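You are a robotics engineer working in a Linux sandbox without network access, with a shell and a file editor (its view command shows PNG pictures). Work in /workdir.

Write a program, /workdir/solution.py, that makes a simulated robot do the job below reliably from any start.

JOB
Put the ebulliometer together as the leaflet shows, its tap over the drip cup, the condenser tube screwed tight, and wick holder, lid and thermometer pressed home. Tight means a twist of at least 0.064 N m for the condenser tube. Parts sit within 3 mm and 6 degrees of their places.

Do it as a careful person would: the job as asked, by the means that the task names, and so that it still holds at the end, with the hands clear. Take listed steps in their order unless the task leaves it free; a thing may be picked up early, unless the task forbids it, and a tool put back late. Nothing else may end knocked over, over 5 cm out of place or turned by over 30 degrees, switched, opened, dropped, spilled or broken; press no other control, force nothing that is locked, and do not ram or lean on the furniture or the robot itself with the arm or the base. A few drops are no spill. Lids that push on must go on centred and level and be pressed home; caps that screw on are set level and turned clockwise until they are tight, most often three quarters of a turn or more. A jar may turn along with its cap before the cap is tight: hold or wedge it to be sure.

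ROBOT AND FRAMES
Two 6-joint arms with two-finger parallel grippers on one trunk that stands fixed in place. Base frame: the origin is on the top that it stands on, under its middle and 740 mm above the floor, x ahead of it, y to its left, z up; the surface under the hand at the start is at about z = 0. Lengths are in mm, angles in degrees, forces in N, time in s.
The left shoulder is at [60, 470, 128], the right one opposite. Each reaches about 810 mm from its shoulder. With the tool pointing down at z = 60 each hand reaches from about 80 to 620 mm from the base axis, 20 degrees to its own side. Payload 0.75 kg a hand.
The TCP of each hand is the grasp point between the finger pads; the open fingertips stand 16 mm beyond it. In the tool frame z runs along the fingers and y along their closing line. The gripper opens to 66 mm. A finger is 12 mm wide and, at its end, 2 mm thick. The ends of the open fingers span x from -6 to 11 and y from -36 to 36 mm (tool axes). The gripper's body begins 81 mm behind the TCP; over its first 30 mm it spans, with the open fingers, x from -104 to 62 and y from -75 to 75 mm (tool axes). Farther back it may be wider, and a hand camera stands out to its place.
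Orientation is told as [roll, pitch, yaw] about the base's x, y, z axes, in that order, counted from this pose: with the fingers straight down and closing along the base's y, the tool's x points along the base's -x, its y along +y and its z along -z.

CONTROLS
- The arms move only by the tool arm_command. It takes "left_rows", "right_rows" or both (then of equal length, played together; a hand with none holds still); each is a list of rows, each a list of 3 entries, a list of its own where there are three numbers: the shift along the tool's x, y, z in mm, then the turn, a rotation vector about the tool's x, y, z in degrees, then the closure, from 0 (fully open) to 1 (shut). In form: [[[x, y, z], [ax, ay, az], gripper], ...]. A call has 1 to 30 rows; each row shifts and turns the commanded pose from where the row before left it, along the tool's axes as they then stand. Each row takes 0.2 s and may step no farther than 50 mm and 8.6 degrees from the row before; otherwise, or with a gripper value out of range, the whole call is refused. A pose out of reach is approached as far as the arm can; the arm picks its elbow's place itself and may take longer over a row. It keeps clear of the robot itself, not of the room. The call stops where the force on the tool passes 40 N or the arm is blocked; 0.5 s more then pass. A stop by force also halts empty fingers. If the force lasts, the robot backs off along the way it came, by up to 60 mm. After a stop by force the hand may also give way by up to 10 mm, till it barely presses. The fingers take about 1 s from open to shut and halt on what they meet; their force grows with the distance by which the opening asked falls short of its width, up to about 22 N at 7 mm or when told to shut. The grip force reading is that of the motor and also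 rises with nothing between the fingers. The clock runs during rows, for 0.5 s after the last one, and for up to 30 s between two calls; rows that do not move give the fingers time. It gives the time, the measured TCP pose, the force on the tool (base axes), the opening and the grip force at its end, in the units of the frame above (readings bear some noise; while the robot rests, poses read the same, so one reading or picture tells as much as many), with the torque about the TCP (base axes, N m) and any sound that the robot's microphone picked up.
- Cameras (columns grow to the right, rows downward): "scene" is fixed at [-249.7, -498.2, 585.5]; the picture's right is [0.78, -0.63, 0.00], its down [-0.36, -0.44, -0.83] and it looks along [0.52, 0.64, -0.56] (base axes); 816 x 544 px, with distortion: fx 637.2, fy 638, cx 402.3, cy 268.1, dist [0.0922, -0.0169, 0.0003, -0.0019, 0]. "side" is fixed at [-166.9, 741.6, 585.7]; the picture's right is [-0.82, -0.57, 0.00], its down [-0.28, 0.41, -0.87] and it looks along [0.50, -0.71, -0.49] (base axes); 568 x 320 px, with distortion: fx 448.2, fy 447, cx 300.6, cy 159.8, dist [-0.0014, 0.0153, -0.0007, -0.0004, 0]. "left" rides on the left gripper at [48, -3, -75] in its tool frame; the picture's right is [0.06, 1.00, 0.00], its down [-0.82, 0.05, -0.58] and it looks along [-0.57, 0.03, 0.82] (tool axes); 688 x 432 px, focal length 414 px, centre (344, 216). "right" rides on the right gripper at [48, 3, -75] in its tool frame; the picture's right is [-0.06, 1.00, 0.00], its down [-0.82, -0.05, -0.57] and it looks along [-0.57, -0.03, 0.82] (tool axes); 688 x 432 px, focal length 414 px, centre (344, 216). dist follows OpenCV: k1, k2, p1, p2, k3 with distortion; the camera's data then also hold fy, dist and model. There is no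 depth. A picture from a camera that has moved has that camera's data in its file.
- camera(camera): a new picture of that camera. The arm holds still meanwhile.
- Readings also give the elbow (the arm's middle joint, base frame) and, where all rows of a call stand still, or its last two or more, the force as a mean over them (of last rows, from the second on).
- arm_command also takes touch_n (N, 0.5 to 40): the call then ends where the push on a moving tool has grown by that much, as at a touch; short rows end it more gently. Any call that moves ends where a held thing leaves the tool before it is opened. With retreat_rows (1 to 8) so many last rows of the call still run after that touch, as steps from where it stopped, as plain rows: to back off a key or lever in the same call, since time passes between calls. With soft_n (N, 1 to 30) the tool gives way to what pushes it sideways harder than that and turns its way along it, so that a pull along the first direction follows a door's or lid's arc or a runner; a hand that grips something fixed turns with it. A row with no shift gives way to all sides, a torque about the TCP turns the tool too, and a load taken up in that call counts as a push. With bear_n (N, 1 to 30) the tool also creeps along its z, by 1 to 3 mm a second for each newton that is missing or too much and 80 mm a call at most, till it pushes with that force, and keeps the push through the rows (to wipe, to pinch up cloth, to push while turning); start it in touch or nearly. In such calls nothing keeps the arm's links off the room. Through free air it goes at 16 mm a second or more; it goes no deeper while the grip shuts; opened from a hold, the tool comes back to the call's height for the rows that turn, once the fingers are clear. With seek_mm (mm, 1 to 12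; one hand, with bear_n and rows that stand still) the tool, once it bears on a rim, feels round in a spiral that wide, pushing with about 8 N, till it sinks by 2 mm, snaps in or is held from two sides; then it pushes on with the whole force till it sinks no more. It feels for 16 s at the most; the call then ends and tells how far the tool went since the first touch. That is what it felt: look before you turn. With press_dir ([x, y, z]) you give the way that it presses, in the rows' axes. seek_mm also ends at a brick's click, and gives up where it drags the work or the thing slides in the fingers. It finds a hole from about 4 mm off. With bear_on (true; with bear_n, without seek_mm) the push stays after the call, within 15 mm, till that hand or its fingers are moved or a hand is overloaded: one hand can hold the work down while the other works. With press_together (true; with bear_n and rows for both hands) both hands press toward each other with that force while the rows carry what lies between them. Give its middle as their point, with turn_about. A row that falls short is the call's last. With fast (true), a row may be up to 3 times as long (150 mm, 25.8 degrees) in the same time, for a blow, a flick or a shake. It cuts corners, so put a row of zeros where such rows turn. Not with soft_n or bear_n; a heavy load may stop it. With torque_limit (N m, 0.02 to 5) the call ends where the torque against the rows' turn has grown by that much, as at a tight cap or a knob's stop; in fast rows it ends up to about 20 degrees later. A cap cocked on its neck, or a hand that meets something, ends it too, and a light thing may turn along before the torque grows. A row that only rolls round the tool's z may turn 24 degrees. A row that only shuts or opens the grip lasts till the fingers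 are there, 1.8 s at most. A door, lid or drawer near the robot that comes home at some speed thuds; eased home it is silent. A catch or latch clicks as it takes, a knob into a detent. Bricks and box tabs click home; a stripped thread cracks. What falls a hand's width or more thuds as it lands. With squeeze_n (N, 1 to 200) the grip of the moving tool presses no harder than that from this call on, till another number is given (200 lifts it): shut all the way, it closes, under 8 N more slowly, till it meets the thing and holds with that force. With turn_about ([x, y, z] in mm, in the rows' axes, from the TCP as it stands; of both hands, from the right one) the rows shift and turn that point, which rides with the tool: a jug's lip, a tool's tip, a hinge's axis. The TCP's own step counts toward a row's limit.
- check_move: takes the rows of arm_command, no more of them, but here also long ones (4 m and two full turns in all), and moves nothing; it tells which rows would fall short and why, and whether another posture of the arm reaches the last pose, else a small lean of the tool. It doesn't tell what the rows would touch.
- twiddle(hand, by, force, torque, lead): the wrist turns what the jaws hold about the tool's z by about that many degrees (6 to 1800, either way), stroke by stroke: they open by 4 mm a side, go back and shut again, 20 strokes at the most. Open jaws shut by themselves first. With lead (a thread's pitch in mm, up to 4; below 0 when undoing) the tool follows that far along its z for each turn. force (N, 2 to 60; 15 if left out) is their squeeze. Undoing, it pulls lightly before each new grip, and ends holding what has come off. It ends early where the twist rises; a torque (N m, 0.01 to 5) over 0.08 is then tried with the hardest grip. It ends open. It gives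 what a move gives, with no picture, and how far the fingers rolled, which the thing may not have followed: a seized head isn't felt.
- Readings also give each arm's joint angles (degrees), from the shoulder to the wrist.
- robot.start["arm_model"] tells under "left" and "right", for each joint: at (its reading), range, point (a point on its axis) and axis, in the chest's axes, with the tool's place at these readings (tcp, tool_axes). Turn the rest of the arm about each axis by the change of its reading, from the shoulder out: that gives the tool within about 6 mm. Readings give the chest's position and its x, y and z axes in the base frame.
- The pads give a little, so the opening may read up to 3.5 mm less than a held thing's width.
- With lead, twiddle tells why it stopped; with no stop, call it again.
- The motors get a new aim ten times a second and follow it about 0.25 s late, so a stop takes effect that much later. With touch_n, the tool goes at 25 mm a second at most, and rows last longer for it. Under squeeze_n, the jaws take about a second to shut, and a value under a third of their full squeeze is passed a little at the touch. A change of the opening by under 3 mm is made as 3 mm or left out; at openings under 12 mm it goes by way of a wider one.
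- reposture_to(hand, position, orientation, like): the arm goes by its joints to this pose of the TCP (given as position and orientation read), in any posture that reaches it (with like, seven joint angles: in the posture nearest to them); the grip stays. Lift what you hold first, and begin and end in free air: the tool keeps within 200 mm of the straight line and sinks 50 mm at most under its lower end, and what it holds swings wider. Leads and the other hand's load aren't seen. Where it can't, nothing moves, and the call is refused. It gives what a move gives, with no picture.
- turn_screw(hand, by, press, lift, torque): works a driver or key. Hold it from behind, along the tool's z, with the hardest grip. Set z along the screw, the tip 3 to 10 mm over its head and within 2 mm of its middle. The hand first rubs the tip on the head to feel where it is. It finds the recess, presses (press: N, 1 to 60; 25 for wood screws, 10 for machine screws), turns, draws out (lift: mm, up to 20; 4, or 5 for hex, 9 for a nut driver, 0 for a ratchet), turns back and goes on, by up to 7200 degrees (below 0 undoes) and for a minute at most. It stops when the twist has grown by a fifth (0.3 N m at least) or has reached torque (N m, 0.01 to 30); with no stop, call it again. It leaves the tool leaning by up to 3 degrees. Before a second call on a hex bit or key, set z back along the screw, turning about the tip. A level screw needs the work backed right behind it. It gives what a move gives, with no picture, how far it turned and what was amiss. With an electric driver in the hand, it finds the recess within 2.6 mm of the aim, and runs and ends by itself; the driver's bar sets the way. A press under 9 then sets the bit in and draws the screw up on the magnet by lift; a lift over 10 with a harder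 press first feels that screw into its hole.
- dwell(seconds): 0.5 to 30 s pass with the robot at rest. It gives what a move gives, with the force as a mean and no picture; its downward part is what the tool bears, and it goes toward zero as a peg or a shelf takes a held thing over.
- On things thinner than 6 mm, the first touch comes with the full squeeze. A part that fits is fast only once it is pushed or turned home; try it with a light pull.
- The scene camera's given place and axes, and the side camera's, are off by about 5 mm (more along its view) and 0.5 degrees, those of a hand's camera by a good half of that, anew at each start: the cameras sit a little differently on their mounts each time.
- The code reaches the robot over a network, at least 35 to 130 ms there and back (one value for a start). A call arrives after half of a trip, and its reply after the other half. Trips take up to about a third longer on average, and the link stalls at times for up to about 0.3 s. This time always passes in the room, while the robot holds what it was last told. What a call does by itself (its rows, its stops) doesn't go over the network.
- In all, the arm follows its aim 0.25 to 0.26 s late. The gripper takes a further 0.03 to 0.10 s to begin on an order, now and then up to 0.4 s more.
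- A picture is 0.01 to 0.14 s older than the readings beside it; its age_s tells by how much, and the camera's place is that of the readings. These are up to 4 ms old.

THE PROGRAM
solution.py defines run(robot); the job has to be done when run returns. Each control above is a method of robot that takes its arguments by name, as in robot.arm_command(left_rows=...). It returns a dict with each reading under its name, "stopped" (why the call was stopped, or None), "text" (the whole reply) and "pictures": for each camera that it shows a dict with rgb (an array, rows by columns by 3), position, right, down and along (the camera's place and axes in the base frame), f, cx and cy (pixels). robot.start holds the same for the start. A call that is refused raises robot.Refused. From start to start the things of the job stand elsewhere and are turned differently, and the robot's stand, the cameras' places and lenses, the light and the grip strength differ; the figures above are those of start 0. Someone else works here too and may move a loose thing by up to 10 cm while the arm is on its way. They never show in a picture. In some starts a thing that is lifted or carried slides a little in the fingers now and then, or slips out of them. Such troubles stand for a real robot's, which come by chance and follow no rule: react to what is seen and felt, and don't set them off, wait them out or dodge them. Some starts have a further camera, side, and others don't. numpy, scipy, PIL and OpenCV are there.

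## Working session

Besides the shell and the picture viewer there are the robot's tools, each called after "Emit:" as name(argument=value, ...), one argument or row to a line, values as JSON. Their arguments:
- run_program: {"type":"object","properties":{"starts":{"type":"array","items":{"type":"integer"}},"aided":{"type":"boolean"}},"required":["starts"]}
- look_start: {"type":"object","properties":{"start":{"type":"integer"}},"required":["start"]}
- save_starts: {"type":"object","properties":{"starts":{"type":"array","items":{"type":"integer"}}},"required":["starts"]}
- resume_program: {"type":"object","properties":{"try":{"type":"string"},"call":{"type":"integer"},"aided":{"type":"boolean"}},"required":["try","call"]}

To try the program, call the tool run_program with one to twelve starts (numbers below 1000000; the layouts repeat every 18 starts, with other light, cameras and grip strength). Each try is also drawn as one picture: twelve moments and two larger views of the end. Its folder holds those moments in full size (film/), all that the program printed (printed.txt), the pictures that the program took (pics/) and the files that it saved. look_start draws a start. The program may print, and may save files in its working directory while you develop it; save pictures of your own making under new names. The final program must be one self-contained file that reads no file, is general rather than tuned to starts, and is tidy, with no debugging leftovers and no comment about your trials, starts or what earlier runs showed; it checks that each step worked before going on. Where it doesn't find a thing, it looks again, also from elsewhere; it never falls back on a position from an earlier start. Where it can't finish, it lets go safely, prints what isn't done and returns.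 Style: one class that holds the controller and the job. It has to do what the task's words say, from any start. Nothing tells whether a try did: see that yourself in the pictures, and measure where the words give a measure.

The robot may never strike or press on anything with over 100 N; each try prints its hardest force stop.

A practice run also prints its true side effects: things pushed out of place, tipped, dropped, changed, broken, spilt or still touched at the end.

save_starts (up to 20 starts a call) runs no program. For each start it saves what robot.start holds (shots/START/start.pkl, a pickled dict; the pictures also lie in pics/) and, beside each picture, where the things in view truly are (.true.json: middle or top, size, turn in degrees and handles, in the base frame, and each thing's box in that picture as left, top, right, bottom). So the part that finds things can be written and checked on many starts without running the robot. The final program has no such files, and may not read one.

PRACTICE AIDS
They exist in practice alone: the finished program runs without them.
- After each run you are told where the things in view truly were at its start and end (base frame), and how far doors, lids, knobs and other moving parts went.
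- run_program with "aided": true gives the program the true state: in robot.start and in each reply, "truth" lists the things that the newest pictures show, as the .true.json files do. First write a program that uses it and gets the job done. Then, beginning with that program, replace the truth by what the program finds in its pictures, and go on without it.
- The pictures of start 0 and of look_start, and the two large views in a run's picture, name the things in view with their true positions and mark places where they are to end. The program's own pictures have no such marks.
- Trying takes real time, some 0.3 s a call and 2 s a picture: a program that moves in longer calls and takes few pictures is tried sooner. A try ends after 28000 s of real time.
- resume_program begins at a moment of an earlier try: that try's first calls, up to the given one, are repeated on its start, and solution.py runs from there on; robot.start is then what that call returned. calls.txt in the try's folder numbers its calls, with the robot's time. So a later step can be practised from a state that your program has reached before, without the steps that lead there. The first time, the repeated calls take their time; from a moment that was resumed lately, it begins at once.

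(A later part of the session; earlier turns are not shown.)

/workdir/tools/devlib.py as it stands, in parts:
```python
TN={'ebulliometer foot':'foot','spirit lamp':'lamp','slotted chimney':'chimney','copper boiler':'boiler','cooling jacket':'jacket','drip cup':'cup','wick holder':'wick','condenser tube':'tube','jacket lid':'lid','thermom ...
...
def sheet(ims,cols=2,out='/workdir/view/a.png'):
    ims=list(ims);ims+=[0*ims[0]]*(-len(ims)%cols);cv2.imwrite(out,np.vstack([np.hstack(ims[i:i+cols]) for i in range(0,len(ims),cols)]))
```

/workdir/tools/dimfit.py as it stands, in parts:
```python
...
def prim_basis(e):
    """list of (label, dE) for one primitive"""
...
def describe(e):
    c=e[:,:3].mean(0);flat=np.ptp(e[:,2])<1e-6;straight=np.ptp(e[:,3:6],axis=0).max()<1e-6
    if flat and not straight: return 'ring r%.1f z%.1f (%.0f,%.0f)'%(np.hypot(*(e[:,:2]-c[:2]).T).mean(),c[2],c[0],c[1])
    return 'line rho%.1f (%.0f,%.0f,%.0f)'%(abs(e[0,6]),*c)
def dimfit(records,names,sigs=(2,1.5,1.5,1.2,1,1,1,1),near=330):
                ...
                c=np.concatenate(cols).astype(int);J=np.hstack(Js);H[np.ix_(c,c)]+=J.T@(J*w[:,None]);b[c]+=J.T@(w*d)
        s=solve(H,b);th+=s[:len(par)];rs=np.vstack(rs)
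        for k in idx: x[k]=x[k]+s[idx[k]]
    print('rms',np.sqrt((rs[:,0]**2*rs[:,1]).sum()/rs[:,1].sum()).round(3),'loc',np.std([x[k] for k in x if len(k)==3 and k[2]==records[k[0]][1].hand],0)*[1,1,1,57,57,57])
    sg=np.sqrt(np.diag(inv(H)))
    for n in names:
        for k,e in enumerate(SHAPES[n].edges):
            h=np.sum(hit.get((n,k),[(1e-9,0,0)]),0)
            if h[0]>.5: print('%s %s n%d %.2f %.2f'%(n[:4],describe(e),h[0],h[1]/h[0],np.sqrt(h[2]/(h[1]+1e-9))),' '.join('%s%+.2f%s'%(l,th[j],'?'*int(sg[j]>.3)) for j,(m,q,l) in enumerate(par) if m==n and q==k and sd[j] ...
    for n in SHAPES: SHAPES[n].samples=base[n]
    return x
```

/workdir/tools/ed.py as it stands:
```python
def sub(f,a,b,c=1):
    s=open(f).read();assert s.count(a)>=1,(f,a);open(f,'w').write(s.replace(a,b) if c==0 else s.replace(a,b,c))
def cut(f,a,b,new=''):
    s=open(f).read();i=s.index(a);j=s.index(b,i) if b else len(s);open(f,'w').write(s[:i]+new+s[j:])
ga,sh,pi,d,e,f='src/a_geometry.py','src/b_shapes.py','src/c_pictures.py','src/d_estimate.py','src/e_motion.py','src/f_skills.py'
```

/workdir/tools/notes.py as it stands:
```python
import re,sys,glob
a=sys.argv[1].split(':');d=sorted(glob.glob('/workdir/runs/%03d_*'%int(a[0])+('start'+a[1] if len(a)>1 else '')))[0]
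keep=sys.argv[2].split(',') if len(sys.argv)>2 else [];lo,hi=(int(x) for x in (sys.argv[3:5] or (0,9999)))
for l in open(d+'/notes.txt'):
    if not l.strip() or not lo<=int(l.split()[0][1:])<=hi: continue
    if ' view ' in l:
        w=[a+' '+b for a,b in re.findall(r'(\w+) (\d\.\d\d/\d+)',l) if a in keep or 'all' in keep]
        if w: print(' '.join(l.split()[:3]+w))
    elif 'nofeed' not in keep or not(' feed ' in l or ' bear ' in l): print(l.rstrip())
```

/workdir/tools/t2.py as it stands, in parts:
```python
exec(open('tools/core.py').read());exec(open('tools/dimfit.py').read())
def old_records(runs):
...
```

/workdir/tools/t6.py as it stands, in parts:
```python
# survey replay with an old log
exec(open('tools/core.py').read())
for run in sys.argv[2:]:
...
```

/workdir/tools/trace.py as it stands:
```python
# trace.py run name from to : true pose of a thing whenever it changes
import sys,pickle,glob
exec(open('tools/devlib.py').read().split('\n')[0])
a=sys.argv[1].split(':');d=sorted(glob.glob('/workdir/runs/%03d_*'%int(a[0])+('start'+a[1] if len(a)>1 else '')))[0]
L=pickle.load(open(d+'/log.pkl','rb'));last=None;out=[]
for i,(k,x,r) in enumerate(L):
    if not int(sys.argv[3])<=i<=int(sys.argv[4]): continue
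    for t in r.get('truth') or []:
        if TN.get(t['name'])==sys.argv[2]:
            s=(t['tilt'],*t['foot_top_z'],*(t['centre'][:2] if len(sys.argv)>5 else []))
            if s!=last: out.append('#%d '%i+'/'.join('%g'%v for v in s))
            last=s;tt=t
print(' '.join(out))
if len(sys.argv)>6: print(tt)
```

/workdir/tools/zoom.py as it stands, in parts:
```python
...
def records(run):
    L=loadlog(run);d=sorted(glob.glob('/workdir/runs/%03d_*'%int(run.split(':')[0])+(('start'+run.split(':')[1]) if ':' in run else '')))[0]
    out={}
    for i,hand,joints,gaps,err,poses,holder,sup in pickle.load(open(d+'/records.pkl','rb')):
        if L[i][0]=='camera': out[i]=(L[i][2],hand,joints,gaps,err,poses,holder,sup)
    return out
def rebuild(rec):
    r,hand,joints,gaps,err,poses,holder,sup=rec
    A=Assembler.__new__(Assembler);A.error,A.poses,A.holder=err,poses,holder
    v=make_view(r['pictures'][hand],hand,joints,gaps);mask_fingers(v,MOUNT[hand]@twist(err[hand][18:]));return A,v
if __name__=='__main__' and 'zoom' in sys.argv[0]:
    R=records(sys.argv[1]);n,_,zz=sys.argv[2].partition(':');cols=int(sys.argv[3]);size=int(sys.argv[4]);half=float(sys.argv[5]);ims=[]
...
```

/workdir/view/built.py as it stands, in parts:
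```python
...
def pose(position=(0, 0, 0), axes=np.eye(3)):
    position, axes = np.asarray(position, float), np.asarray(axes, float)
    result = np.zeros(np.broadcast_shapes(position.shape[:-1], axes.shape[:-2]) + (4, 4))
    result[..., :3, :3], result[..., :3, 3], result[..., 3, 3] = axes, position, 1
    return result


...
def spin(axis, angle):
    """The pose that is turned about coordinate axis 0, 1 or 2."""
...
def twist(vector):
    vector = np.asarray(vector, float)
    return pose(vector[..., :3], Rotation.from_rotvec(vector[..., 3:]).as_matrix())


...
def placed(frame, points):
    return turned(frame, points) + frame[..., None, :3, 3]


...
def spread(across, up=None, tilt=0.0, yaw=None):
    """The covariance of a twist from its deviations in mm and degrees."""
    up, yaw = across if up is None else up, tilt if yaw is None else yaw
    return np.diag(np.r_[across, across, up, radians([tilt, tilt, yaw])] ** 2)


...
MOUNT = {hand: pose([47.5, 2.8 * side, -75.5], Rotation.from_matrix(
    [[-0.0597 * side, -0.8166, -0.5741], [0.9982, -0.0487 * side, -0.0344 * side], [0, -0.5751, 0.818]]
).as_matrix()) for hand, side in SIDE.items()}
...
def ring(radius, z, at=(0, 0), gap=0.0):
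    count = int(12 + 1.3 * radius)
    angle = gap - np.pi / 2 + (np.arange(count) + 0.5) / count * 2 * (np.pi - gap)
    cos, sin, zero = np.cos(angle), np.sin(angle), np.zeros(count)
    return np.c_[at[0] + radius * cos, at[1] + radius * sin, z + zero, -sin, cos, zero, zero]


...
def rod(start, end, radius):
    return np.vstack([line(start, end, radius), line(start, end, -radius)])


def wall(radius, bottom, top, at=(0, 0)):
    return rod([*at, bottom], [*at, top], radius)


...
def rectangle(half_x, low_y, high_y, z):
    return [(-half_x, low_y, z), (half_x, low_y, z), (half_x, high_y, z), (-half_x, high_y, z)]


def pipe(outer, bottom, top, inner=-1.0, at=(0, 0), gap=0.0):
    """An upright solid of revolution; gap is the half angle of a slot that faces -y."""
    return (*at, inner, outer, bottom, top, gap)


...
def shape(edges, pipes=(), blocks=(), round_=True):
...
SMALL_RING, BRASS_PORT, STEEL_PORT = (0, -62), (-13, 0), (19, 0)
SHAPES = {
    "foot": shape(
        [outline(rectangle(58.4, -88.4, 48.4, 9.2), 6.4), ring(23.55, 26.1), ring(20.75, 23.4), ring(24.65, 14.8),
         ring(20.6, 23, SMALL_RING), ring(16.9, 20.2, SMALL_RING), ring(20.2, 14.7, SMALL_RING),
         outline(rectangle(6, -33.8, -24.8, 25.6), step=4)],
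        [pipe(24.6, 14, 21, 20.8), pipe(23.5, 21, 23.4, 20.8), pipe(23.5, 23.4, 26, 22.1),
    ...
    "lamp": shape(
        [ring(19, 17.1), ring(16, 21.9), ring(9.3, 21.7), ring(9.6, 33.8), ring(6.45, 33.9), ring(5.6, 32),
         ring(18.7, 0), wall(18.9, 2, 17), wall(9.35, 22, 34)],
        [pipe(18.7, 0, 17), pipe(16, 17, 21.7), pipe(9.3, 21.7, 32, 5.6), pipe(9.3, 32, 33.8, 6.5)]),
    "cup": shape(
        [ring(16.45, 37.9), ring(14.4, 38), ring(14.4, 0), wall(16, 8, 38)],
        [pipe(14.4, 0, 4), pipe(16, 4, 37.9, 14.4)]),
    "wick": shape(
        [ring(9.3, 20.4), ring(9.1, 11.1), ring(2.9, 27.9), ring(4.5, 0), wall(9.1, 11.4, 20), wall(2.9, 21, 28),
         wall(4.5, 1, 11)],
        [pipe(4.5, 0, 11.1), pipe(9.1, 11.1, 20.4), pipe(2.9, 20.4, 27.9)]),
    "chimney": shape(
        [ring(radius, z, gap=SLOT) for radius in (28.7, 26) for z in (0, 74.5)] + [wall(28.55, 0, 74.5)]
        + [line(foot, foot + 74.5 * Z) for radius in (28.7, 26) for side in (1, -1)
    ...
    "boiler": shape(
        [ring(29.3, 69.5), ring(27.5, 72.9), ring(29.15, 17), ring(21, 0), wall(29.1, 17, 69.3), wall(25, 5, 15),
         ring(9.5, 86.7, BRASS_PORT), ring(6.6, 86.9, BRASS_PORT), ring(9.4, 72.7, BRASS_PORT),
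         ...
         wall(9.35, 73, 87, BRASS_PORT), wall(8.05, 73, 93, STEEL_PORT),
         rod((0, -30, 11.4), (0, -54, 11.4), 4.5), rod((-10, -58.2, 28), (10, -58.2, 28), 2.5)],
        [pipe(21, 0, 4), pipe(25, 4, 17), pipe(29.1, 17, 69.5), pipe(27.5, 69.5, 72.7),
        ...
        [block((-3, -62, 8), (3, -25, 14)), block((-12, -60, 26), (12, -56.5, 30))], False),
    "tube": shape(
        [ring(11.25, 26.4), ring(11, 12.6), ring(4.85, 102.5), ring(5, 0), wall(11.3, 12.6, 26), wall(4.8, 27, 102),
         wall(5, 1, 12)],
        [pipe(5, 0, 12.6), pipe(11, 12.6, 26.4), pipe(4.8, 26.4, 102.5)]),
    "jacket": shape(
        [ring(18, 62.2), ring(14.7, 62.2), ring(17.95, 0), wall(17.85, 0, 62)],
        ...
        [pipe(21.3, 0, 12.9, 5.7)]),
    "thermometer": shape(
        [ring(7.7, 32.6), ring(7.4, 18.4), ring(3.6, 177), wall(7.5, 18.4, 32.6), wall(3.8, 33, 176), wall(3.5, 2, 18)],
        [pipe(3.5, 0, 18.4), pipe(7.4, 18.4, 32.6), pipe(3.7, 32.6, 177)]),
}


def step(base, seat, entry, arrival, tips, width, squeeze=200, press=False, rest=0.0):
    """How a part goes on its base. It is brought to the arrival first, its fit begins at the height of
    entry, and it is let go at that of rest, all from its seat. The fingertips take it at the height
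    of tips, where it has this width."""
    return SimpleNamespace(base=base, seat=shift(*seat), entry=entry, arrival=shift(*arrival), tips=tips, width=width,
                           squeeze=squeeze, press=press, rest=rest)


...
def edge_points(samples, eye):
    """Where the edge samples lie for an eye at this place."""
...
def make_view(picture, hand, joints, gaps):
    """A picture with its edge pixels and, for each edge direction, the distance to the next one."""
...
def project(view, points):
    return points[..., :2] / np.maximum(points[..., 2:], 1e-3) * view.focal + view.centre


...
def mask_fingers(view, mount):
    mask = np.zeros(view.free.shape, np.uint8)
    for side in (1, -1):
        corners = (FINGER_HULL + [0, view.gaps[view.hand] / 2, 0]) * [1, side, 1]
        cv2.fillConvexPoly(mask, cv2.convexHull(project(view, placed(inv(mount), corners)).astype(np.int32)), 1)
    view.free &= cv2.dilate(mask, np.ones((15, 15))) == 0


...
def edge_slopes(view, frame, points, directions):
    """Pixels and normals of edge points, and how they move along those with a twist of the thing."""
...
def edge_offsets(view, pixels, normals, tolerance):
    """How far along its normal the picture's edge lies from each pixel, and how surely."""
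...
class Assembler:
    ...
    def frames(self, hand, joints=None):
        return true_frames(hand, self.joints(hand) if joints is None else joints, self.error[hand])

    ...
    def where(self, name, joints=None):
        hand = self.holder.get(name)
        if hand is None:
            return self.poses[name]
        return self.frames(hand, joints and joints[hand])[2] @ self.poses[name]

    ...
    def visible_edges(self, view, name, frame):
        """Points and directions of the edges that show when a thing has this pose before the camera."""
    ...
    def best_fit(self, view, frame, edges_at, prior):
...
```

View /workdir/view/b.png

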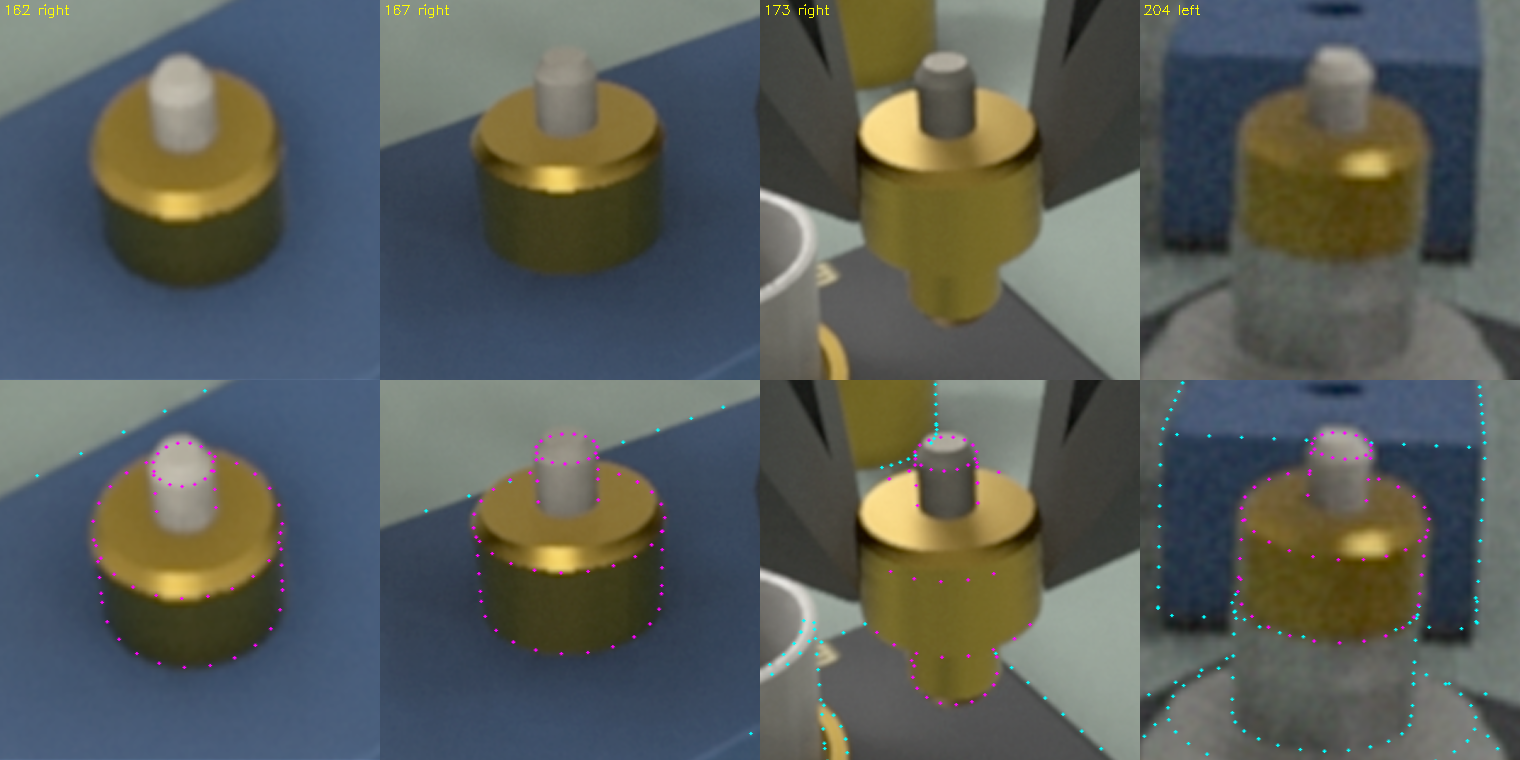

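View /workdir/view/a.png

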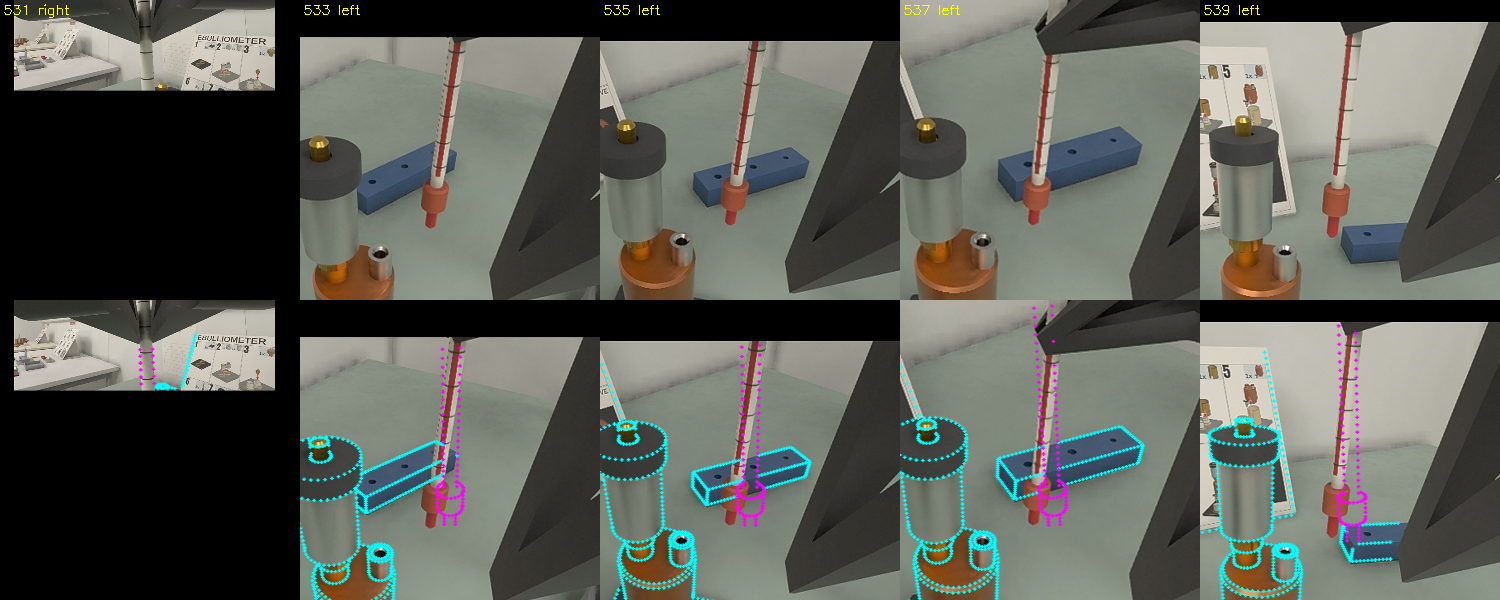

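```bash
cd /workdir && export OMP_NUM_THREADS=1 && cat > tools/close.py <<'EOF'
# close.py out size name:z:half:mode:runs ... : the closest views of parts (mode h held by other, r at rest, o own hand)
exec(open('tools/zoom.py').read().split("if __name__")[0])
def crop(rec,n,zz,half,size):
    A,v=rebuild(rec);cam=A.frames(v.hand,v.joints[v.hand])[3]
    p=placed(inv(cam)@A.where(n,v.joints),np.array([[0,0,zz]]))[0];u=project(v,p);sc=size/(2*half*v.focal/p[2])
    M=np.array([[-sc,0,size/2+sc*u[0]],[0,-sc,size/2+sc*u[1]]]);im=cv2.warpAffine((255*(rec[0]['pictures'][v.hand]['rgb'][...,::-1]/255.)**.7).astype(np.uint8),M,(size,size),flags=cv2.INTER_CUBIC)
    F=inv(cam)@A.where(n,v.joints);P,D=A.visible_edges(v,n,F)
    for q in project(v,placed(F,P)): cv2.circle(im,tuple(np.rint((M@[*q,1])*8).astype(int)),8,(255,0,255),-1,cv2.LINE_AA,3)
    return im
if __name__=='__main__':
    R=records(sys.argv[1]);size=int(sys.argv[3]);ims=[]
    for spec in sys.argv[4:]:
        n,zz,half,mode=spec.split(':');best=[]
        for i,rec in R.items():
            r,hand,joints,gaps,err,poses,holder,sup=rec
            if n not in sup or {None:'r',hand:'o'}.get(holder.get(n),'h')!=mode[0]: continue
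            A=Assembler.__new__(Assembler);A.error,A.poses,A.holder=err,poses,holder
            p=placed(inv(A.frames(hand,joints[hand])[3])@A.where(n,joints),np.array([[0,0,float(zz)]]))[0]
            if p[2]>0 and (abs(p[:2])<p[2]*np.array([.6,.42])).all(): best.append((norm(p),i))
        best.sort();dd,i=best[int(mode[1:] or 0)];im=crop(R[i],n,float(zz),float(half),size);cv2.putText(im,'%s %d d%.0f s%.2f'%(n,i,dd,R[i][7][n]),(3,14),0,.45,(0,255,255),1);ims.append(im)
    sheet(ims,int(sys.argv[2]))
EOF
python3 tools/close.py 17:8 5 310 lamp:20:26:r lamp:18:26:h cup:22:30:r cup:20:28:h tube:16:22:h tube:24:20:r tube:95:14:r thermometer:17:22:h jacket:45:32:r lid:7:27:r
```

```text
(no output)
```

View /workdir/view/a.png

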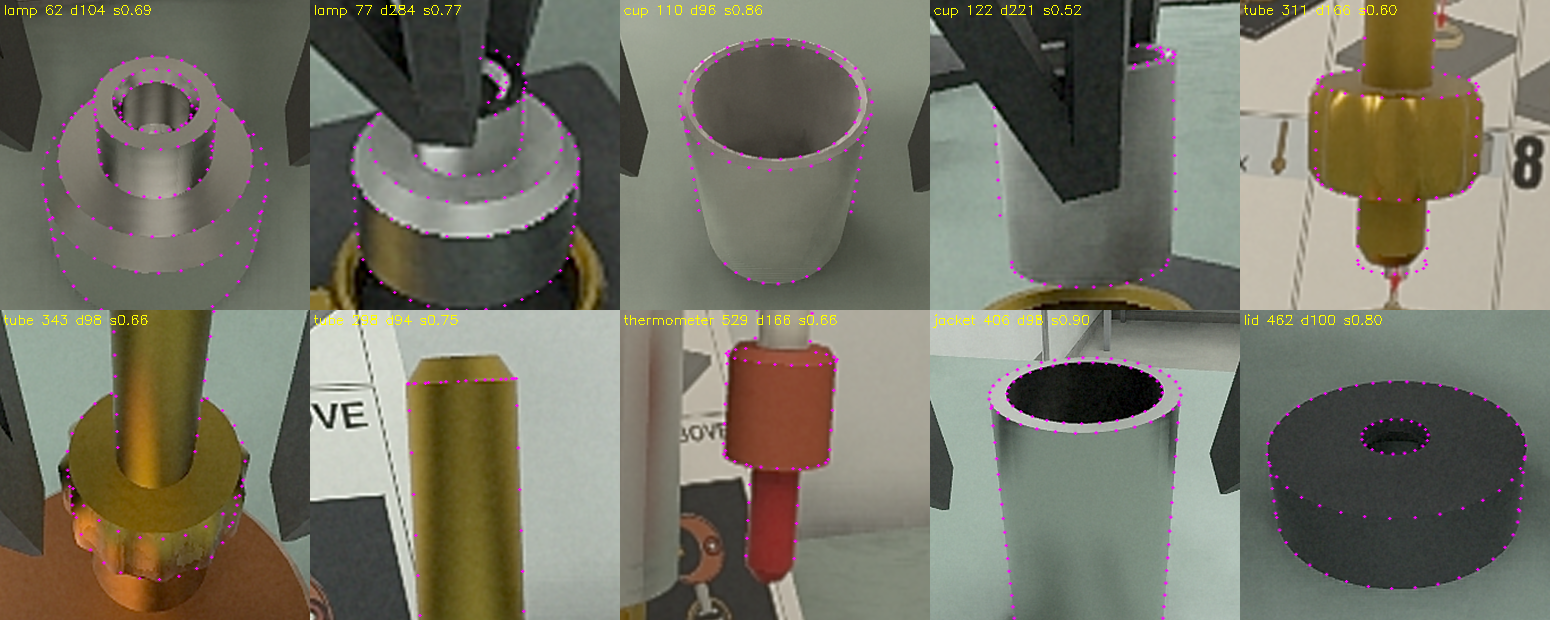

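```bash
cd /workdir && export OMP_NUM_THREADS=1 && cat > tools/mkset.py <<'EOF'
# crops of all parts from the records of runs -> view/set_NAME.pkl
import sys,pickle,glob
exec(open('tools/core.py').read())
S={n:[] for n in SHAPES}
for d in sorted(sum((glob.glob('runs/%03d_*'%int(a)) for a in sys.argv[1:]),[])):
    L=pickle.load(open(d+'/log.pkl','rb'))
    for i,hand,joints,gaps,err,poses,holder,sup in pickle.load(open(d+'/records.pkl','rb')):
        if L[i][0]!='camera' or i>620 or (d[-2:] in('t6','10','13') and i>215): continue
        r=L[i][2];pic=r['pictures'][hand];rgb=None;T={TN[t['name']]:t for t in r.get('truth') or [] if t['name'] in TN}
        A=Assembler.__new__(Assembler);A.error,A.poses,A.holder=err,poses,holder;cam=A.frames(hand,joints[hand])[3]
        for n in sup:
            if n not in T or n in('leaflet','rack'): continue
            F=inv(cam)@A.where(n,joints);c=placed(F,SHAPES[n].centre[None])[0]
            if norm(c)>(300 if n!='foot' else 240): continue
            if rgb is None:
                rgb=cv2.imdecode(pic['rgb'],1);v=SimpleNamespace(hand=hand,gaps=gaps,focal=pic['f'],centre=np.array([pic['cx'],pic['cy']])-.5,free=np.pad(np.ones((424,680),bool),4));mask_fingers(v,MOUNT[hand]@twist(err[hand][18:]))
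            u=project(v,placed(F,SHAPES[n].samples[:,:3]));m=25+9*v.focal/norm(c)
            x0,y0=(u.min(0)-m).clip(0,(680,424)).astype(int);x1,y1=(u.max(0)+m).clip(0,(688,432)).astype(int)
            if x1-x0<20 or y1-y0<20: continue
            S[n].append(dict(run=d[5:],i=i,hand=hand,joints=joints,gaps=gaps,err=err,poses=poses,holder=holder,truth=T[n],sup=sup[n],dist=norm(c),
                pic=dict(rgb=cv2.imencode('.png',rgb[y0:y1,x0:x1])[1],f=pic['f'],cx=pic['cx']-x0,cy=pic['cy']-y0),free=np.packbits(v.free[y0:y1,x0:x1],1)))
for n in S: pickle.dump(S[n],open('view/set_%s.pkl'%n,'wb'));print(n,len(S[n]),end='; ')
EOF
python3 tools/mkset.py 17
cat > tools/refit.py <<'EOF'
# refit.py name... : corrections of each edge of a part, from upright close views
exec(open('tools/core.py').read());exec(open('tools/dimfit.py').read())
def load(n,most=110,keep=lambda e:True):
    S=[e for e in pickle.load(open('view/set_%s.pkl'%n,'rb')) if keep(e)];rng=np.random.default_rng(0)
    S.sort(key=lambda e:e['dist']*rng.uniform(.6,1.4)*(.6 if n in e['holder'] else 1));out=[]
    for e in S[:most]:
        rgb=cv2.imdecode(e['pic']['rgb'],1);v=make_view({**e['pic'],'rgb':rgb},e['hand'],e['joints'],e['gaps']);v.free&=np.unpackbits(e['free'],1)[:,:rgb.shape[1]]>0
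        A=Assembler.__new__(Assembler);A.error,A.poses,A.holder,A.rng=e['err'],e['poses'],e['holder'],rng
        out.append((A,v,e))
    return out
def upright(W,n):
    c=placed(W,SHAPES[n].centre[None])[0];R=spin(2,np.arctan2(W[1,0],W[0,0]));return pose(c)@R@pose(-SHAPES[n].centre)
if 'refit' in sys.argv[0]:
  for n in sys.argv[1:]:
    D=load(n,keep=lambda e:e['truth']['tilt']<=1);form=SHAPES[n];base=form.samples.copy();own=np.concatenate([[k]*len(x) for k,x in enumerate(form.edges)]);par=[];B=[];o=0
    for k,x in enumerate(form.edges):
        for lab,dd in prim_basis(x):
            if lab in'xy' and (form.round or n=='chimney'): continue
            Z_=np.zeros_like(base);Z_[o:o+len(x)]=dd;B.append(Z_);par.append((k,lab))
        o+=len(x)
    B=np.array(B);th=np.zeros(len(par));V=[]
    for A,v,e in D:
        F=inv(A.frames(v.hand,v.joints[v.hand])[3])@upright(A.where(n,v.joints),n);pr=spread(.8,.8,.25+.6*e['truth']['tilt'],0 if form.round else 1)
        fit=A.best_fit(v,F,lambda at:A.visible_edges(v,n,at),pr)
        if fit and fit.support>.42: V.append([A,v,e,F,pr+1e-10*np.eye(6),fit.twist])
    for sig in (2,1.5,1.2,1,1,1,1,1):
        H=np.eye(len(par))/1.**2;b=-th/1.**2;form.samples=base+np.tensordot(th,B,1);back=[];hit=np.zeros((len(form.edges),3))
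        for A,v,e,F,pr,x in V:
            M=F@twist(x);form.samples=base;P,Dr=A.visible_edges(v,n,M);eye=inv(M)[:3,3]
            if len(P)<10: back.append(None);continue
            k=norm(P[:,None]-edge_points(base,eye)[None],axis=2).argmin(1);E=(base+np.tensordot(th,B,1))[k];P=edge_points(E,eye)
            u,nn,J=edge_slopes(v,M,P,Dr);dd,w=edge_offsets(v,u,nn,sig);np.add.at(hit,own[k],np.c_[np.ones(len(w)),w,w*dd*dd]);w=w/(.3+(.1*v.focal/e['dist'])**2)/4
            Jd=np.array([((edge_points(E+.01*q[k],eye)-P)*J[:,:3]).sum(1)/.01 for q in B]).T
            Hx=inv(pr)+J.T@(J*w[:,None]);bx=J.T@(w*dd)-solve(pr,x);C=J.T@(Jd*w[:,None]);H+=Jd.T@(Jd*w[:,None])-C.T@solve(Hx,C);b+=Jd.T@(w*dd)-C.T@solve(Hx,bx);back.append((Hx,bx,C))
        s=solve(H,b);th+=s
        for q,bk in zip(V,back):
            if bk: q[5]=q[5]+solve(bk[0],bk[1]-bk[2]@s)
    print(n,len(V),'of',len(D));sg=np.sqrt(np.diag(inv(H)));form.samples=base
    for k,x in enumerate(form.edges):
        h=hit[k]+1e-9;print(' ',describe(x),'n%d %.2f %.2f'%(h[0],h[1]/h[0],np.sqrt(h[2]/h[1])),' '.join('%s%+.2f%s'%(l,th[j],'?'*int(sg[j]>.3)) for j,(q,l) in enumerate(par) if q==k))
EOF
python3 - <<'EOF'
exec(open('tools/ed.py').read())
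sub(sh,'''def wall(radius, bottom, top, at=(0, 0)):
    return rod([*at, bottom], [*at, top], radius)
''','''def wall(radius, bottom, top, at=(0, 0), flare=0.0):
    samples = rod([*at, bottom], [*at, top], radius)
    samples[:, 6] *= 1 + flare * (samples[:, 2] - bottom) / (top - bottom) / radius
    return samples
''')
sub(sh,'ring(14.4, 0), wall(16, 8, 38)]','ring(14.4, 0), wall(14.4, 0, 38, flare=2)]')
sub(sh,'''        [ring(9.3, 20.4), ring(9.1, 11.1), ring(2.9, 27.9), ring(4.5, 0), wall(9.1, 11.4, 20), wall(2.9, 21, 28),
         wall(4.5, 1, 11)],
        [pipe(4.5, 0, 11.1), pipe(9.1, 11.1, 20.4), pipe(2.9, 20.4, 27.9)]),''','''        [ring(9.3, 20.4), ring(8.3, 21.9), ring(9.3, 11.1), ring(2, 29), ring(2.9, 21.9), ring(4.5, 2), ring(3, 0),
         wall(9.2, 11.4, 20), wall(2.9, 22, 28), wall(4.5, 2, 11)],
        [pipe(3, 0, 2), pipe(4.5, 2, 11.1), pipe(9.2, 11.1, 20.4), pipe(8.3, 20.4, 21.9), pipe(2.9, 21.9, 27.9)]),''')
sub(sh,'''        [ring(11.25, 26.4), ring(11, 12.6), ring(4.85, 102.5), ring(5, 0), wall(11.3, 12.6, 26), wall(4.8, 27, 102),
         wall(5, 1, 12)],
        [pipe(5, 0, 12.6), pipe(11, 12.6, 26.4), pipe(4.8, 26.4, 102.5)]),''','''        [ring(10.5, 26.8), ring(11, 12.6), ring(4.85, 102.5), ring(3.4, 104.6), ring(4.8, 26.8), ring(4.85, 3), ring(3.4, 0.8),
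         wall(11.5, 13, 25), wall(4.8, 27, 102), wall(4.85, 3, 12)],
        [pipe(3.4, 0.8, 3), pipe(4.85, 3, 12.6), pipe(11, 12.6, 25.5), pipe(10.5, 25.5, 26.8), pipe(4.8, 26.8, 102.5)]),''')
sub(sh,'''        [ring(7.7, 32.6), ring(7.4, 18.4), ring(3.6, 177), wall(7.5, 18.4, 32.6), wall(3.8, 33, 176), wall(3.5, 2, 18)],
        [pipe(3.5, 0, 18.4),''','''        [ring(7.6, 32.6), ring(6.3, 34.3), ring(7.5, 18.4), ring(3.6, 177), ring(2, 0.5), wall(7.5, 18.4, 32.6), wall(3.8, 35, 176),
         wall(3.4, 3, 18)],
        [pipe(3.5, 3, 18.4),''')
EOF
python3 tools/refit.py wick tube thermometer cup
```

```text
foot 147; rack 0; leaflet 0; lamp 282; cup 305; wick 177; chimney 207; boiler 398; tube 484; jacket 327; lid 247; thermometer 154; wick 98 of 98
  ring r9.3 z20.4 (0,0) n1460 0.84 0.44 z-0.29 r+0.13
  ring r8.3 z21.9 (-0,0) n1603 0.80 0.39 z-0.16 r+0.23
  ring r9.3 z11.1 (0,0) n1054 0.84 0.32 z-0.41 r-0.02
  ring r2.0 z29.0 (0,0) n1182 0.78 0.40 z-0.30 r+0.07
  ring r2.9 z21.9 (0,0) n790 0.82 0.39 z-0.11 r+0.13
  ring r4.5 z2.0 (-0,0) n131 0.85 0.45 z-0.09 r+0.38
  ring r3.0 z0.0 (0,0) n84 0.86 0.35 z+0.94 r+1.18
  line rho9.2 (0,0,16) n591 0.81 0.52 rho-0.04
  line rho2.9 (0,0,25) n510 0.85 0.34 rho+0.08
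  line rho4.5 (0,0,6) n31 0.75 0.44 rho+0.45
tube 109 of 110
  ring r10.5 z26.8 (-0,0) n1478 0.83 0.36 z-0.30 r+0.50
  ring r11.0 z12.6 (-0,0) n1135 0.80 0.51 z+0.17 r+0.35
  ring r4.8 z102.5 (0,0) n1108 0.73 0.55 z-0.18 r+0.14
  ring r3.4 z104.6 (0,0) n1098 0.80 0.54 z-0.06 r-0.01
  ring r4.8 z26.8 (-0,0) n724 0.83 0.37 z-0.16 r+0.20
  ring r4.8 z3.0 (0,0) n333 0.82 0.52 z-0.47 r+0.05
  ring r3.4 z0.8 (0,0) n283 0.85 0.35 z-0.06 r+0.22
  line rho11.5 (0,0,19) n741 0.83 0.48 rho+0.69
  line rho4.8 (0,0,64) n2901 0.86 0.31 rho+0.10
  line rho4.8 (0,0,8) n154 0.82 0.40 rho+0.06
thermometer 109 of 110
  ring r7.6 z32.6 (-0,-0) n1401 0.78 0.55 z+0.28 r-0.00
  ring r6.3 z34.3 (0,0) n1296 0.69 0.67 z+0.26 r-0.00
  ring r7.5 z18.4 (-0,-0) n922 0.86 0.39 z-0.03 r-0.01
  ring r3.6 z177.0 (0,0) n205 0.78 0.47 z-0.36 r-0.23
  ring r2.0 z0.5 (0,0) n470 0.76 0.56 z+0.37 r+0.20
  line rho7.5 (0,0,26) n782 0.87 0.23 rho-0.06
  line rho3.8 (0,0,106) n4239 0.83 0.37 rho-0.07
  line rho3.4 (0,0,10) n376 0.86 0.28 rho-0.06
cup 106 of 110
  ring r16.4 z37.9 (0,0) n2513 0.84 0.32 z+0.03 r+0.08
  ring r14.4 z38.0 (-0,0) n2367 0.86 0.28 z-0.04 r-0.02
  ring r14.4 z0.0 (-0,0) n712 0.81 0.40 z+0.15 r+0.28
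  line rho14.5 (0,0,19) n564 0.84 0.38 rho+0.22/workdir/view/built.py:406: RuntimeWarning: overflow encountered in multiply
  layer[:] = (4 * cv2.distanceTransform(layer, cv2.DIST_L2, 3)).clip(0, 255)
```

```bash
cd /workdir && export OMP_NUM_THREADS=1 && python3 - <<'EOF'
exec(open('tools/ed.py').read())
cut(sh,'    "cup": shape(','    "chimney": shape(','''    "cup": shape(
        [ring(16.5, 38), ring(14.4, 38), ring(14.65, 0.1), wall(14.7, 0, 38, flare=1.8)],
        [pipe(14.6, 0, 10), pipe(15.3, 10, 24), pipe(16.2, 24, 38, 14.4)]),
    "wick": shape(
        [ring(9.4, 20.4), ring(8.5, 22), ring(9.3, 11), ring(2.05, 29), ring(3, 22), ring(4.9, 1.9), ring(3.8, 0.4),
         wall(9.25, 11.4, 20), wall(3, 22, 28), wall(4.9, 2, 11)],
        [pipe(3.8, 0.4, 1.9), pipe(4.9, 1.9, 11), pipe(9.3, 11, 20.4), pipe(8.5, 20.4, 22), pipe(3, 22, 27.9)]),
''')
cut(sh,'    "tube": shape(','    "jacket": shape(','''    "tube": shape(
        [ring(11, 26.5), ring(11.35, 12.8), ring(5, 102.3), ring(3.4, 104.5), ring(5, 26.6), ring(4.9, 2.5), ring(3.6, 0.7),
         wall(12.1, 14, 25), wall(4.9, 27, 102), wall(4.9, 3, 12)],
        [pipe(3.6, 0.7, 2.5), pipe(4.9, 2.5, 12.8), pipe(11.3, 12.8, 25.5), pipe(11, 25.5, 26.5), pipe(4.9, 26.5, 102.3)]),
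''')
cut(sh,'    "thermometer": shape(','}\n\n\ndef step','''    "thermometer": shape(
        [ring(7.55, 32.9), ring(6.3, 34.5), ring(7.5, 18.4), ring(3.4, 176.6), ring(2.2, 0.8), wall(7.45, 18.4, 32.9),
         wall(3.7, 35, 176), wall(3.35, 3, 18)],
        [pipe(3.4, 3, 18.4), pipe(7.4, 18.4, 32.9), pipe(3.7, 32.9, 176.6)]),
''')
sub(pi,"layer[:] = (4 * cv2.distanceTransform(layer, cv2.DIST_L2, 3)).clip(0, 255)","layer[:] = 4 * cv2.distanceTransform(layer, cv2.DIST_L2, 3).clip(0, 63)")
EOF
python3 tools/refit.py lamp lid jacket boiler chimney foot
```

```text
lamp 109 of 110
  ring r19.0 z17.1 (-0,0) n2541 0.83 0.33 z+0.09 r+0.03
  ring r16.0 z21.9 (-0,0) n2366 0.82 0.29 z-0.04 r+0.01
  ring r9.3 z21.7 (0,0) n1223 0.80 0.34 z+0.06 r+0.17
  ring r9.6 z33.8 (0,0) n1780 0.82 0.31 z-0.01 r-0.05
  ring r6.5 z33.9 (0,0) n1487 0.83 0.31 z-0.05 r+0.12
  ring r5.6 z32.0 (0,0) n966 0.82 0.38 z-0.11 r-0.20
  ring r18.7 z0.0 (0,0) n1032 0.81 0.34 z+0.98 r+0.25
  line rho18.9 (0,0,10) n967 0.79 0.46 rho+0.06
  line rho9.3 (0,0,28) n752 0.81 0.37 rho+0.06
lid 108 of 110
  ring r21.5 z12.9 (0,0) n3350 0.83 0.27 z+0.05 r-0.07
  ring r5.7 z13.0 (0,-0) n1608 0.86 0.27 z+0.01 r+0.12
  ring r21.3 z0.0 (0,0) n2022 0.86 0.22 z+0.02 r+0.07
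  line rho21.4 (0,0,6) n782 0.86 0.24 rho-0.03
jacket 109 of 110
  ring r18.0 z62.2 (-0,0) n2434 0.83 0.34 z-0.04 r-0.03
  ring r14.7 z62.2 (0,0) n2260 0.85 0.26 z+0.00 r+0.04
  ring r18.0 z0.0 (-0,0) n1424 0.84 0.28 z+0.07 r+0.02
  line rho17.9 (0,0,31) n2997 0.84 0.26 rho+0.08
boiler 110 of 110
  ring r29.3 z69.5 (0,0) n2584 0.84 0.36 z+0.23 r+0.11 x-0.06 y-0.01
  ring r27.5 z72.9 (0,0) n3278 0.83 0.34 z-0.07 r-0.06 x-0.09 y+0.00
  ring r29.2 z17.0 (0,0) n1313 0.85 0.35 z+0.68 r+0.26 x-0.11 y-0.00
  ring r21.0 z0.0 (-0,0) n248 0.82 0.45 z-0.33 r+0.72 x-0.01 y-0.04
  line rho29.1 (0,0,43) n2512 0.86 0.32 rho+0.21 x-0.04 y+0.01
  line rho25.0 (0,0,10) n70 0.84 0.35 rho-0.25 x-0.08 y+0.05
  ring r9.5 z86.7 (-13,0) n1450 0.83 0.41 z+0.06 r+0.02 x-0.05 y-0.00
  ring r6.6 z86.9 (-13,0) n1039 0.80 0.41 z-0.01 r+0.06 x-0.12 y-0.03
  ring r9.4 z72.7 (-13,0) n1040 0.83 0.39 z+0.11 r+0.07 x-0.07 y-0.01
  ring r8.2 z92.7 (19,0) n1903 0.83 0.37 z+0.09 r-0.03 x-0.09 y-0.02
  ring r5.6 z92.9 (19,0) n1572 0.81 0.39 z-0.01 r+0.10 x-0.06 y-0.00
  ring r8.1 z72.7 (19,0) n1054 0.82 0.45 z+0.06 r+0.03 x+0.03 y-0.02
  line rho9.3 (-13,0,80) n775 0.84 0.37 rho+0.07 x-0.11 y+0.01
  line rho8.1 (19,0,83) n1274 0.82 0.38 rho+0.08 x-0.01 y-0.02
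  line rho4.5 (0,-42,11) n795 0.77 0.55 rho+0.37 z-0.33 x+0.08
  line rho2.5 (0,-58,28) n898 0.70 0.53 rho+0.01 z-0.11 y+0.04
chimney 109 of 110
  ring r28.5 z0.0 (0,3) n1373 0.86 0.30 z+0.13 r+0.07
  ring r28.5 z74.5 (0,3) n2857 0.85 0.41 z+0.09 r-0.02
  ring r25.8 z0.0 (0,3) n258 0.75 0.41 z+0.28 r-0.04
  ring r25.8 z74.5 (0,3) n2277 0.84 0.43 z+0.07 r-0.05
  line rho28.6 (0,0,37) n3134 0.84 0.39 rho+0.17
  line rho0.0 (9,-27,37) n765 0.77 0.49 
  line rho0.0 (-9,-27,37) n770 0.83 0.52 
  line rho0.0 (8,-25,37) n285 0.80 0.61 
  line rho0.0 (-8,-25,37) n617 0.81 0.45 
foot 110 of 110
  ring r72.7 z9.2 (0,-20) n4470 0.86 0.20 rho-0.10 z-0.19 r+0.39 x-0.04 y+0.05
  ring r23.5 z26.1 (0,0) n1788 0.82 0.46 z+0.22 r+0.01 x-0.03 y+0.04
  ring r20.8 z23.4 (0,0) n711 0.80 0.49 z+0.35 r-0.29 x-0.04 y+0.04
  ring r24.7 z14.8 (-0,0) n1104 0.85 0.37 z+0.18 r+0.11 x+0.05 y+0.04
  ring r20.6 z23.0 (0,-62) n2126 0.86 0.24 z-0.05 r+0.03 x-0.04 y-0.00
  ring r16.9 z20.2 (0,-62) n1174 0.80 0.53 z+0.63 r-0.64 x+0.01 y-0.04
  ring r20.2 z14.7 (-0,-62) n1314 0.84 0.30 z+0.23 r+0.18 x-0.07 y-0.03
  ring r6.0 z25.6 (0,-29) n966 0.85 0.38 z-0.03 r+0.09 x-0.05 y-0.06
```

```bash
cd /workdir && python3 tools/trace.py 17:2 lamp 55 100 1; python3 tools/notes.py 17:2 lamp 55 90 | cut -c1-150;  python3 tools/trace.py 17:14 chimney 195 240 1; python3 tools/notes.py 17:14 chim 200 225 | cut -c1-150; sed -n '212,216p' runs/017_start14/calls.txt | cut -c1-250; python3 tools/trace.py 17:0 lid 455 500 1;  python3 tools/trace.py 17:6 cup 90 120 1; python3 tools/notes.py 17:9 nofeed 205 270 | cut -c1-150
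```

```text
#55 0/0/34/69/301 #68 0/0/34/70/302 #69 0/0/34/69/307 #95 0/0/34/70/307 #96 1/45/79/69/306 #97 4/100/138/249/14 #98 5/53/92/252/7 #100 5/52/90/252/7
#58 view l lamp 0.72/166
#63 view l lamp 0.71/162
#69 STOP stopped in row 5 (left hand): the held thing left the tool; the commanded pose is now the measured one HEARD None
#69 199s TROUBLE  the fingers do not hold the lamp
#82 230s plan lamp left lean 15 price 2.7 way [  0.   0. -55.]
#86 view l lamp 0.73/163
#195 0/0/75/107/211 #211 0/0/75/106/193 #214 0/0/76/84/200 #215 0/0/75/83/199 #239 0/0/76/84/200 #240 0/41/116/84/198
#201 499s released wick w[ 0.3 -0.6  0.5] a[-4.6  0.7  0. ] sd 0.78 T[0. 1. 0.] tilt 2 yaw -179
#201 CHECKPOINT ['foot', 'lamp', 'cup', 'wick']
#201 499s plan chimney left lean 30 price 6.1 way [  0.   0. -55.]
#205 view l chim 0.66/154
#210 view l chim 0.90/123
#214 527s TROUBLE  the fingers do not hold the chimney
212 339.9 s arm_command
213 340.8 s arm_command
214 342.6 s arm_command
215 344.0 s arm_command
216 345.9 s arm_command
#455 0/0/13/150/-221 #474 0/0/13/216/-152
#90 0/0/38/136/275 #104 0/0/38/65/239 #105 0/0/38/61/237
#222 588s arrived chimney w[ 1.7 -3.  88.7] a[-0.2  0.2 -0.2] sd 0.78 T[ 1.8 -3.2 88. ] tilt 0 yaw 112 F[ 0.  -0.9 -0.5] gap 56.8
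#228 605s hover chimney w[ 0.9 -0.7 23.7] a[ -0.3   0.1 110.9] sd 0.51 T[ 0.8 -1.2 24. ] tilt 0 yaw 112 F[-0.1 -0.1  1.4] gap 56.8
#239 627s fed chimney w[ 1.5 -0.7  0.4] a[-0.5  0.1  0.4] sd 0.91 T[ 0.8 -0.2  0. ] tilt 0 yaw 1 F[-0.5  0.9  4.1] gap 56.8
#242 634s TROUBLE  the way leads out of reach
#242 634s plan chimney right lean 15 price 5.3 way [  0.   0. -55.]
#258 670s arrived chimney w[-0.1  0.9 87.5] a[-0.4 -0.4  0.8] sd 0.54 T[-0.2  0.8 87. ] tilt 1 yaw 1 F[-1.1  2.1 -4. ] gap 57.0
#263 684s hover chimney w[ 0.6  2.3 25.3] a[-0.2 -0.3 -0.6] sd 0.47 T[ 0.8  1.8 25. ] tilt 0 yaw 0 F[-0.4 -1.   1.8] gap 57.0
```

```bash
cd /workdir && export OMP_NUM_THREADS=1 && python3 - <<'EOF'
exec(open('tools/ed.py').read())
sub(sh,'ring(18.7, 0), wall(18.9, 2, 17)','ring(18.95, 1), wall(18.95, 2, 17)')
sub(sh,'ring(9.3, 21.7), ring(9.6, 33.8), ring(6.45, 33.9), ring(5.6, 32)','ring(9.45, 21.8), ring(9.55, 33.8), ring(6.55, 33.9), ring(5.4, 31.9)')
sub(sh,'ring(29.3, 69.5), ring(27.5, 72.9), ring(29.15, 17), ring(21, 0), wall(29.1, 17, 69.3), wall(25, 5, 15)','ring(29.4, 69.7), ring(27.45, 72.8), ring(29.4, 17.6), ring(21.7, -0.3), wall(29.3, 18, 69.3), wall(24.8, 5, 15)')
sub(sh,'rod((0, -30, 11.4), (0, -54, 11.4), 4.5)','rod((0, -30, 11.1), (0, -54, 11.1), 4.85)')
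sub(sh,'ring(23.55, 26.1), ring(20.75, 23.4), ring(24.65, 14.8)','ring(23.55, 26.3), ring(20.5, 23.7), ring(24.75, 15)')
sub(sh,'ring(16.9, 20.2, SMALL_RING), ring(20.2, 14.7, SMALL_RING)','ring(16.3, 20.8, SMALL_RING), ring(20.35, 14.9, SMALL_RING)')
sub(sh,'rectangle(58.4, -88.4, 48.4, 9.2), 6.4)','rectangle(58.7, -88.7, 48.7, 9), 6.3)')
sub(sh,'wall(28.55, 0, 74.5)','wall(28.7, 0, 74.5)')
EOF
python3 tools/zoom.py 17:9 chimney 6 250 55 60 120 204 209 217 222; cp view/a.png view/b.png; python3 tools/zoom.py 17:14 chimney 4 250 55 120 199 205 210; python3 - <<'EOF'
import cv2,numpy as np
a=cv2.imread('view/a.png');b=cv2.imread('view/b.png');cv2.imwrite('view/a.png',np.vstack([b[250:],np.hstack([a[250:],np.zeros((250,500,3),np.uint8)])]))
EOF
```

```text
(no output)
```

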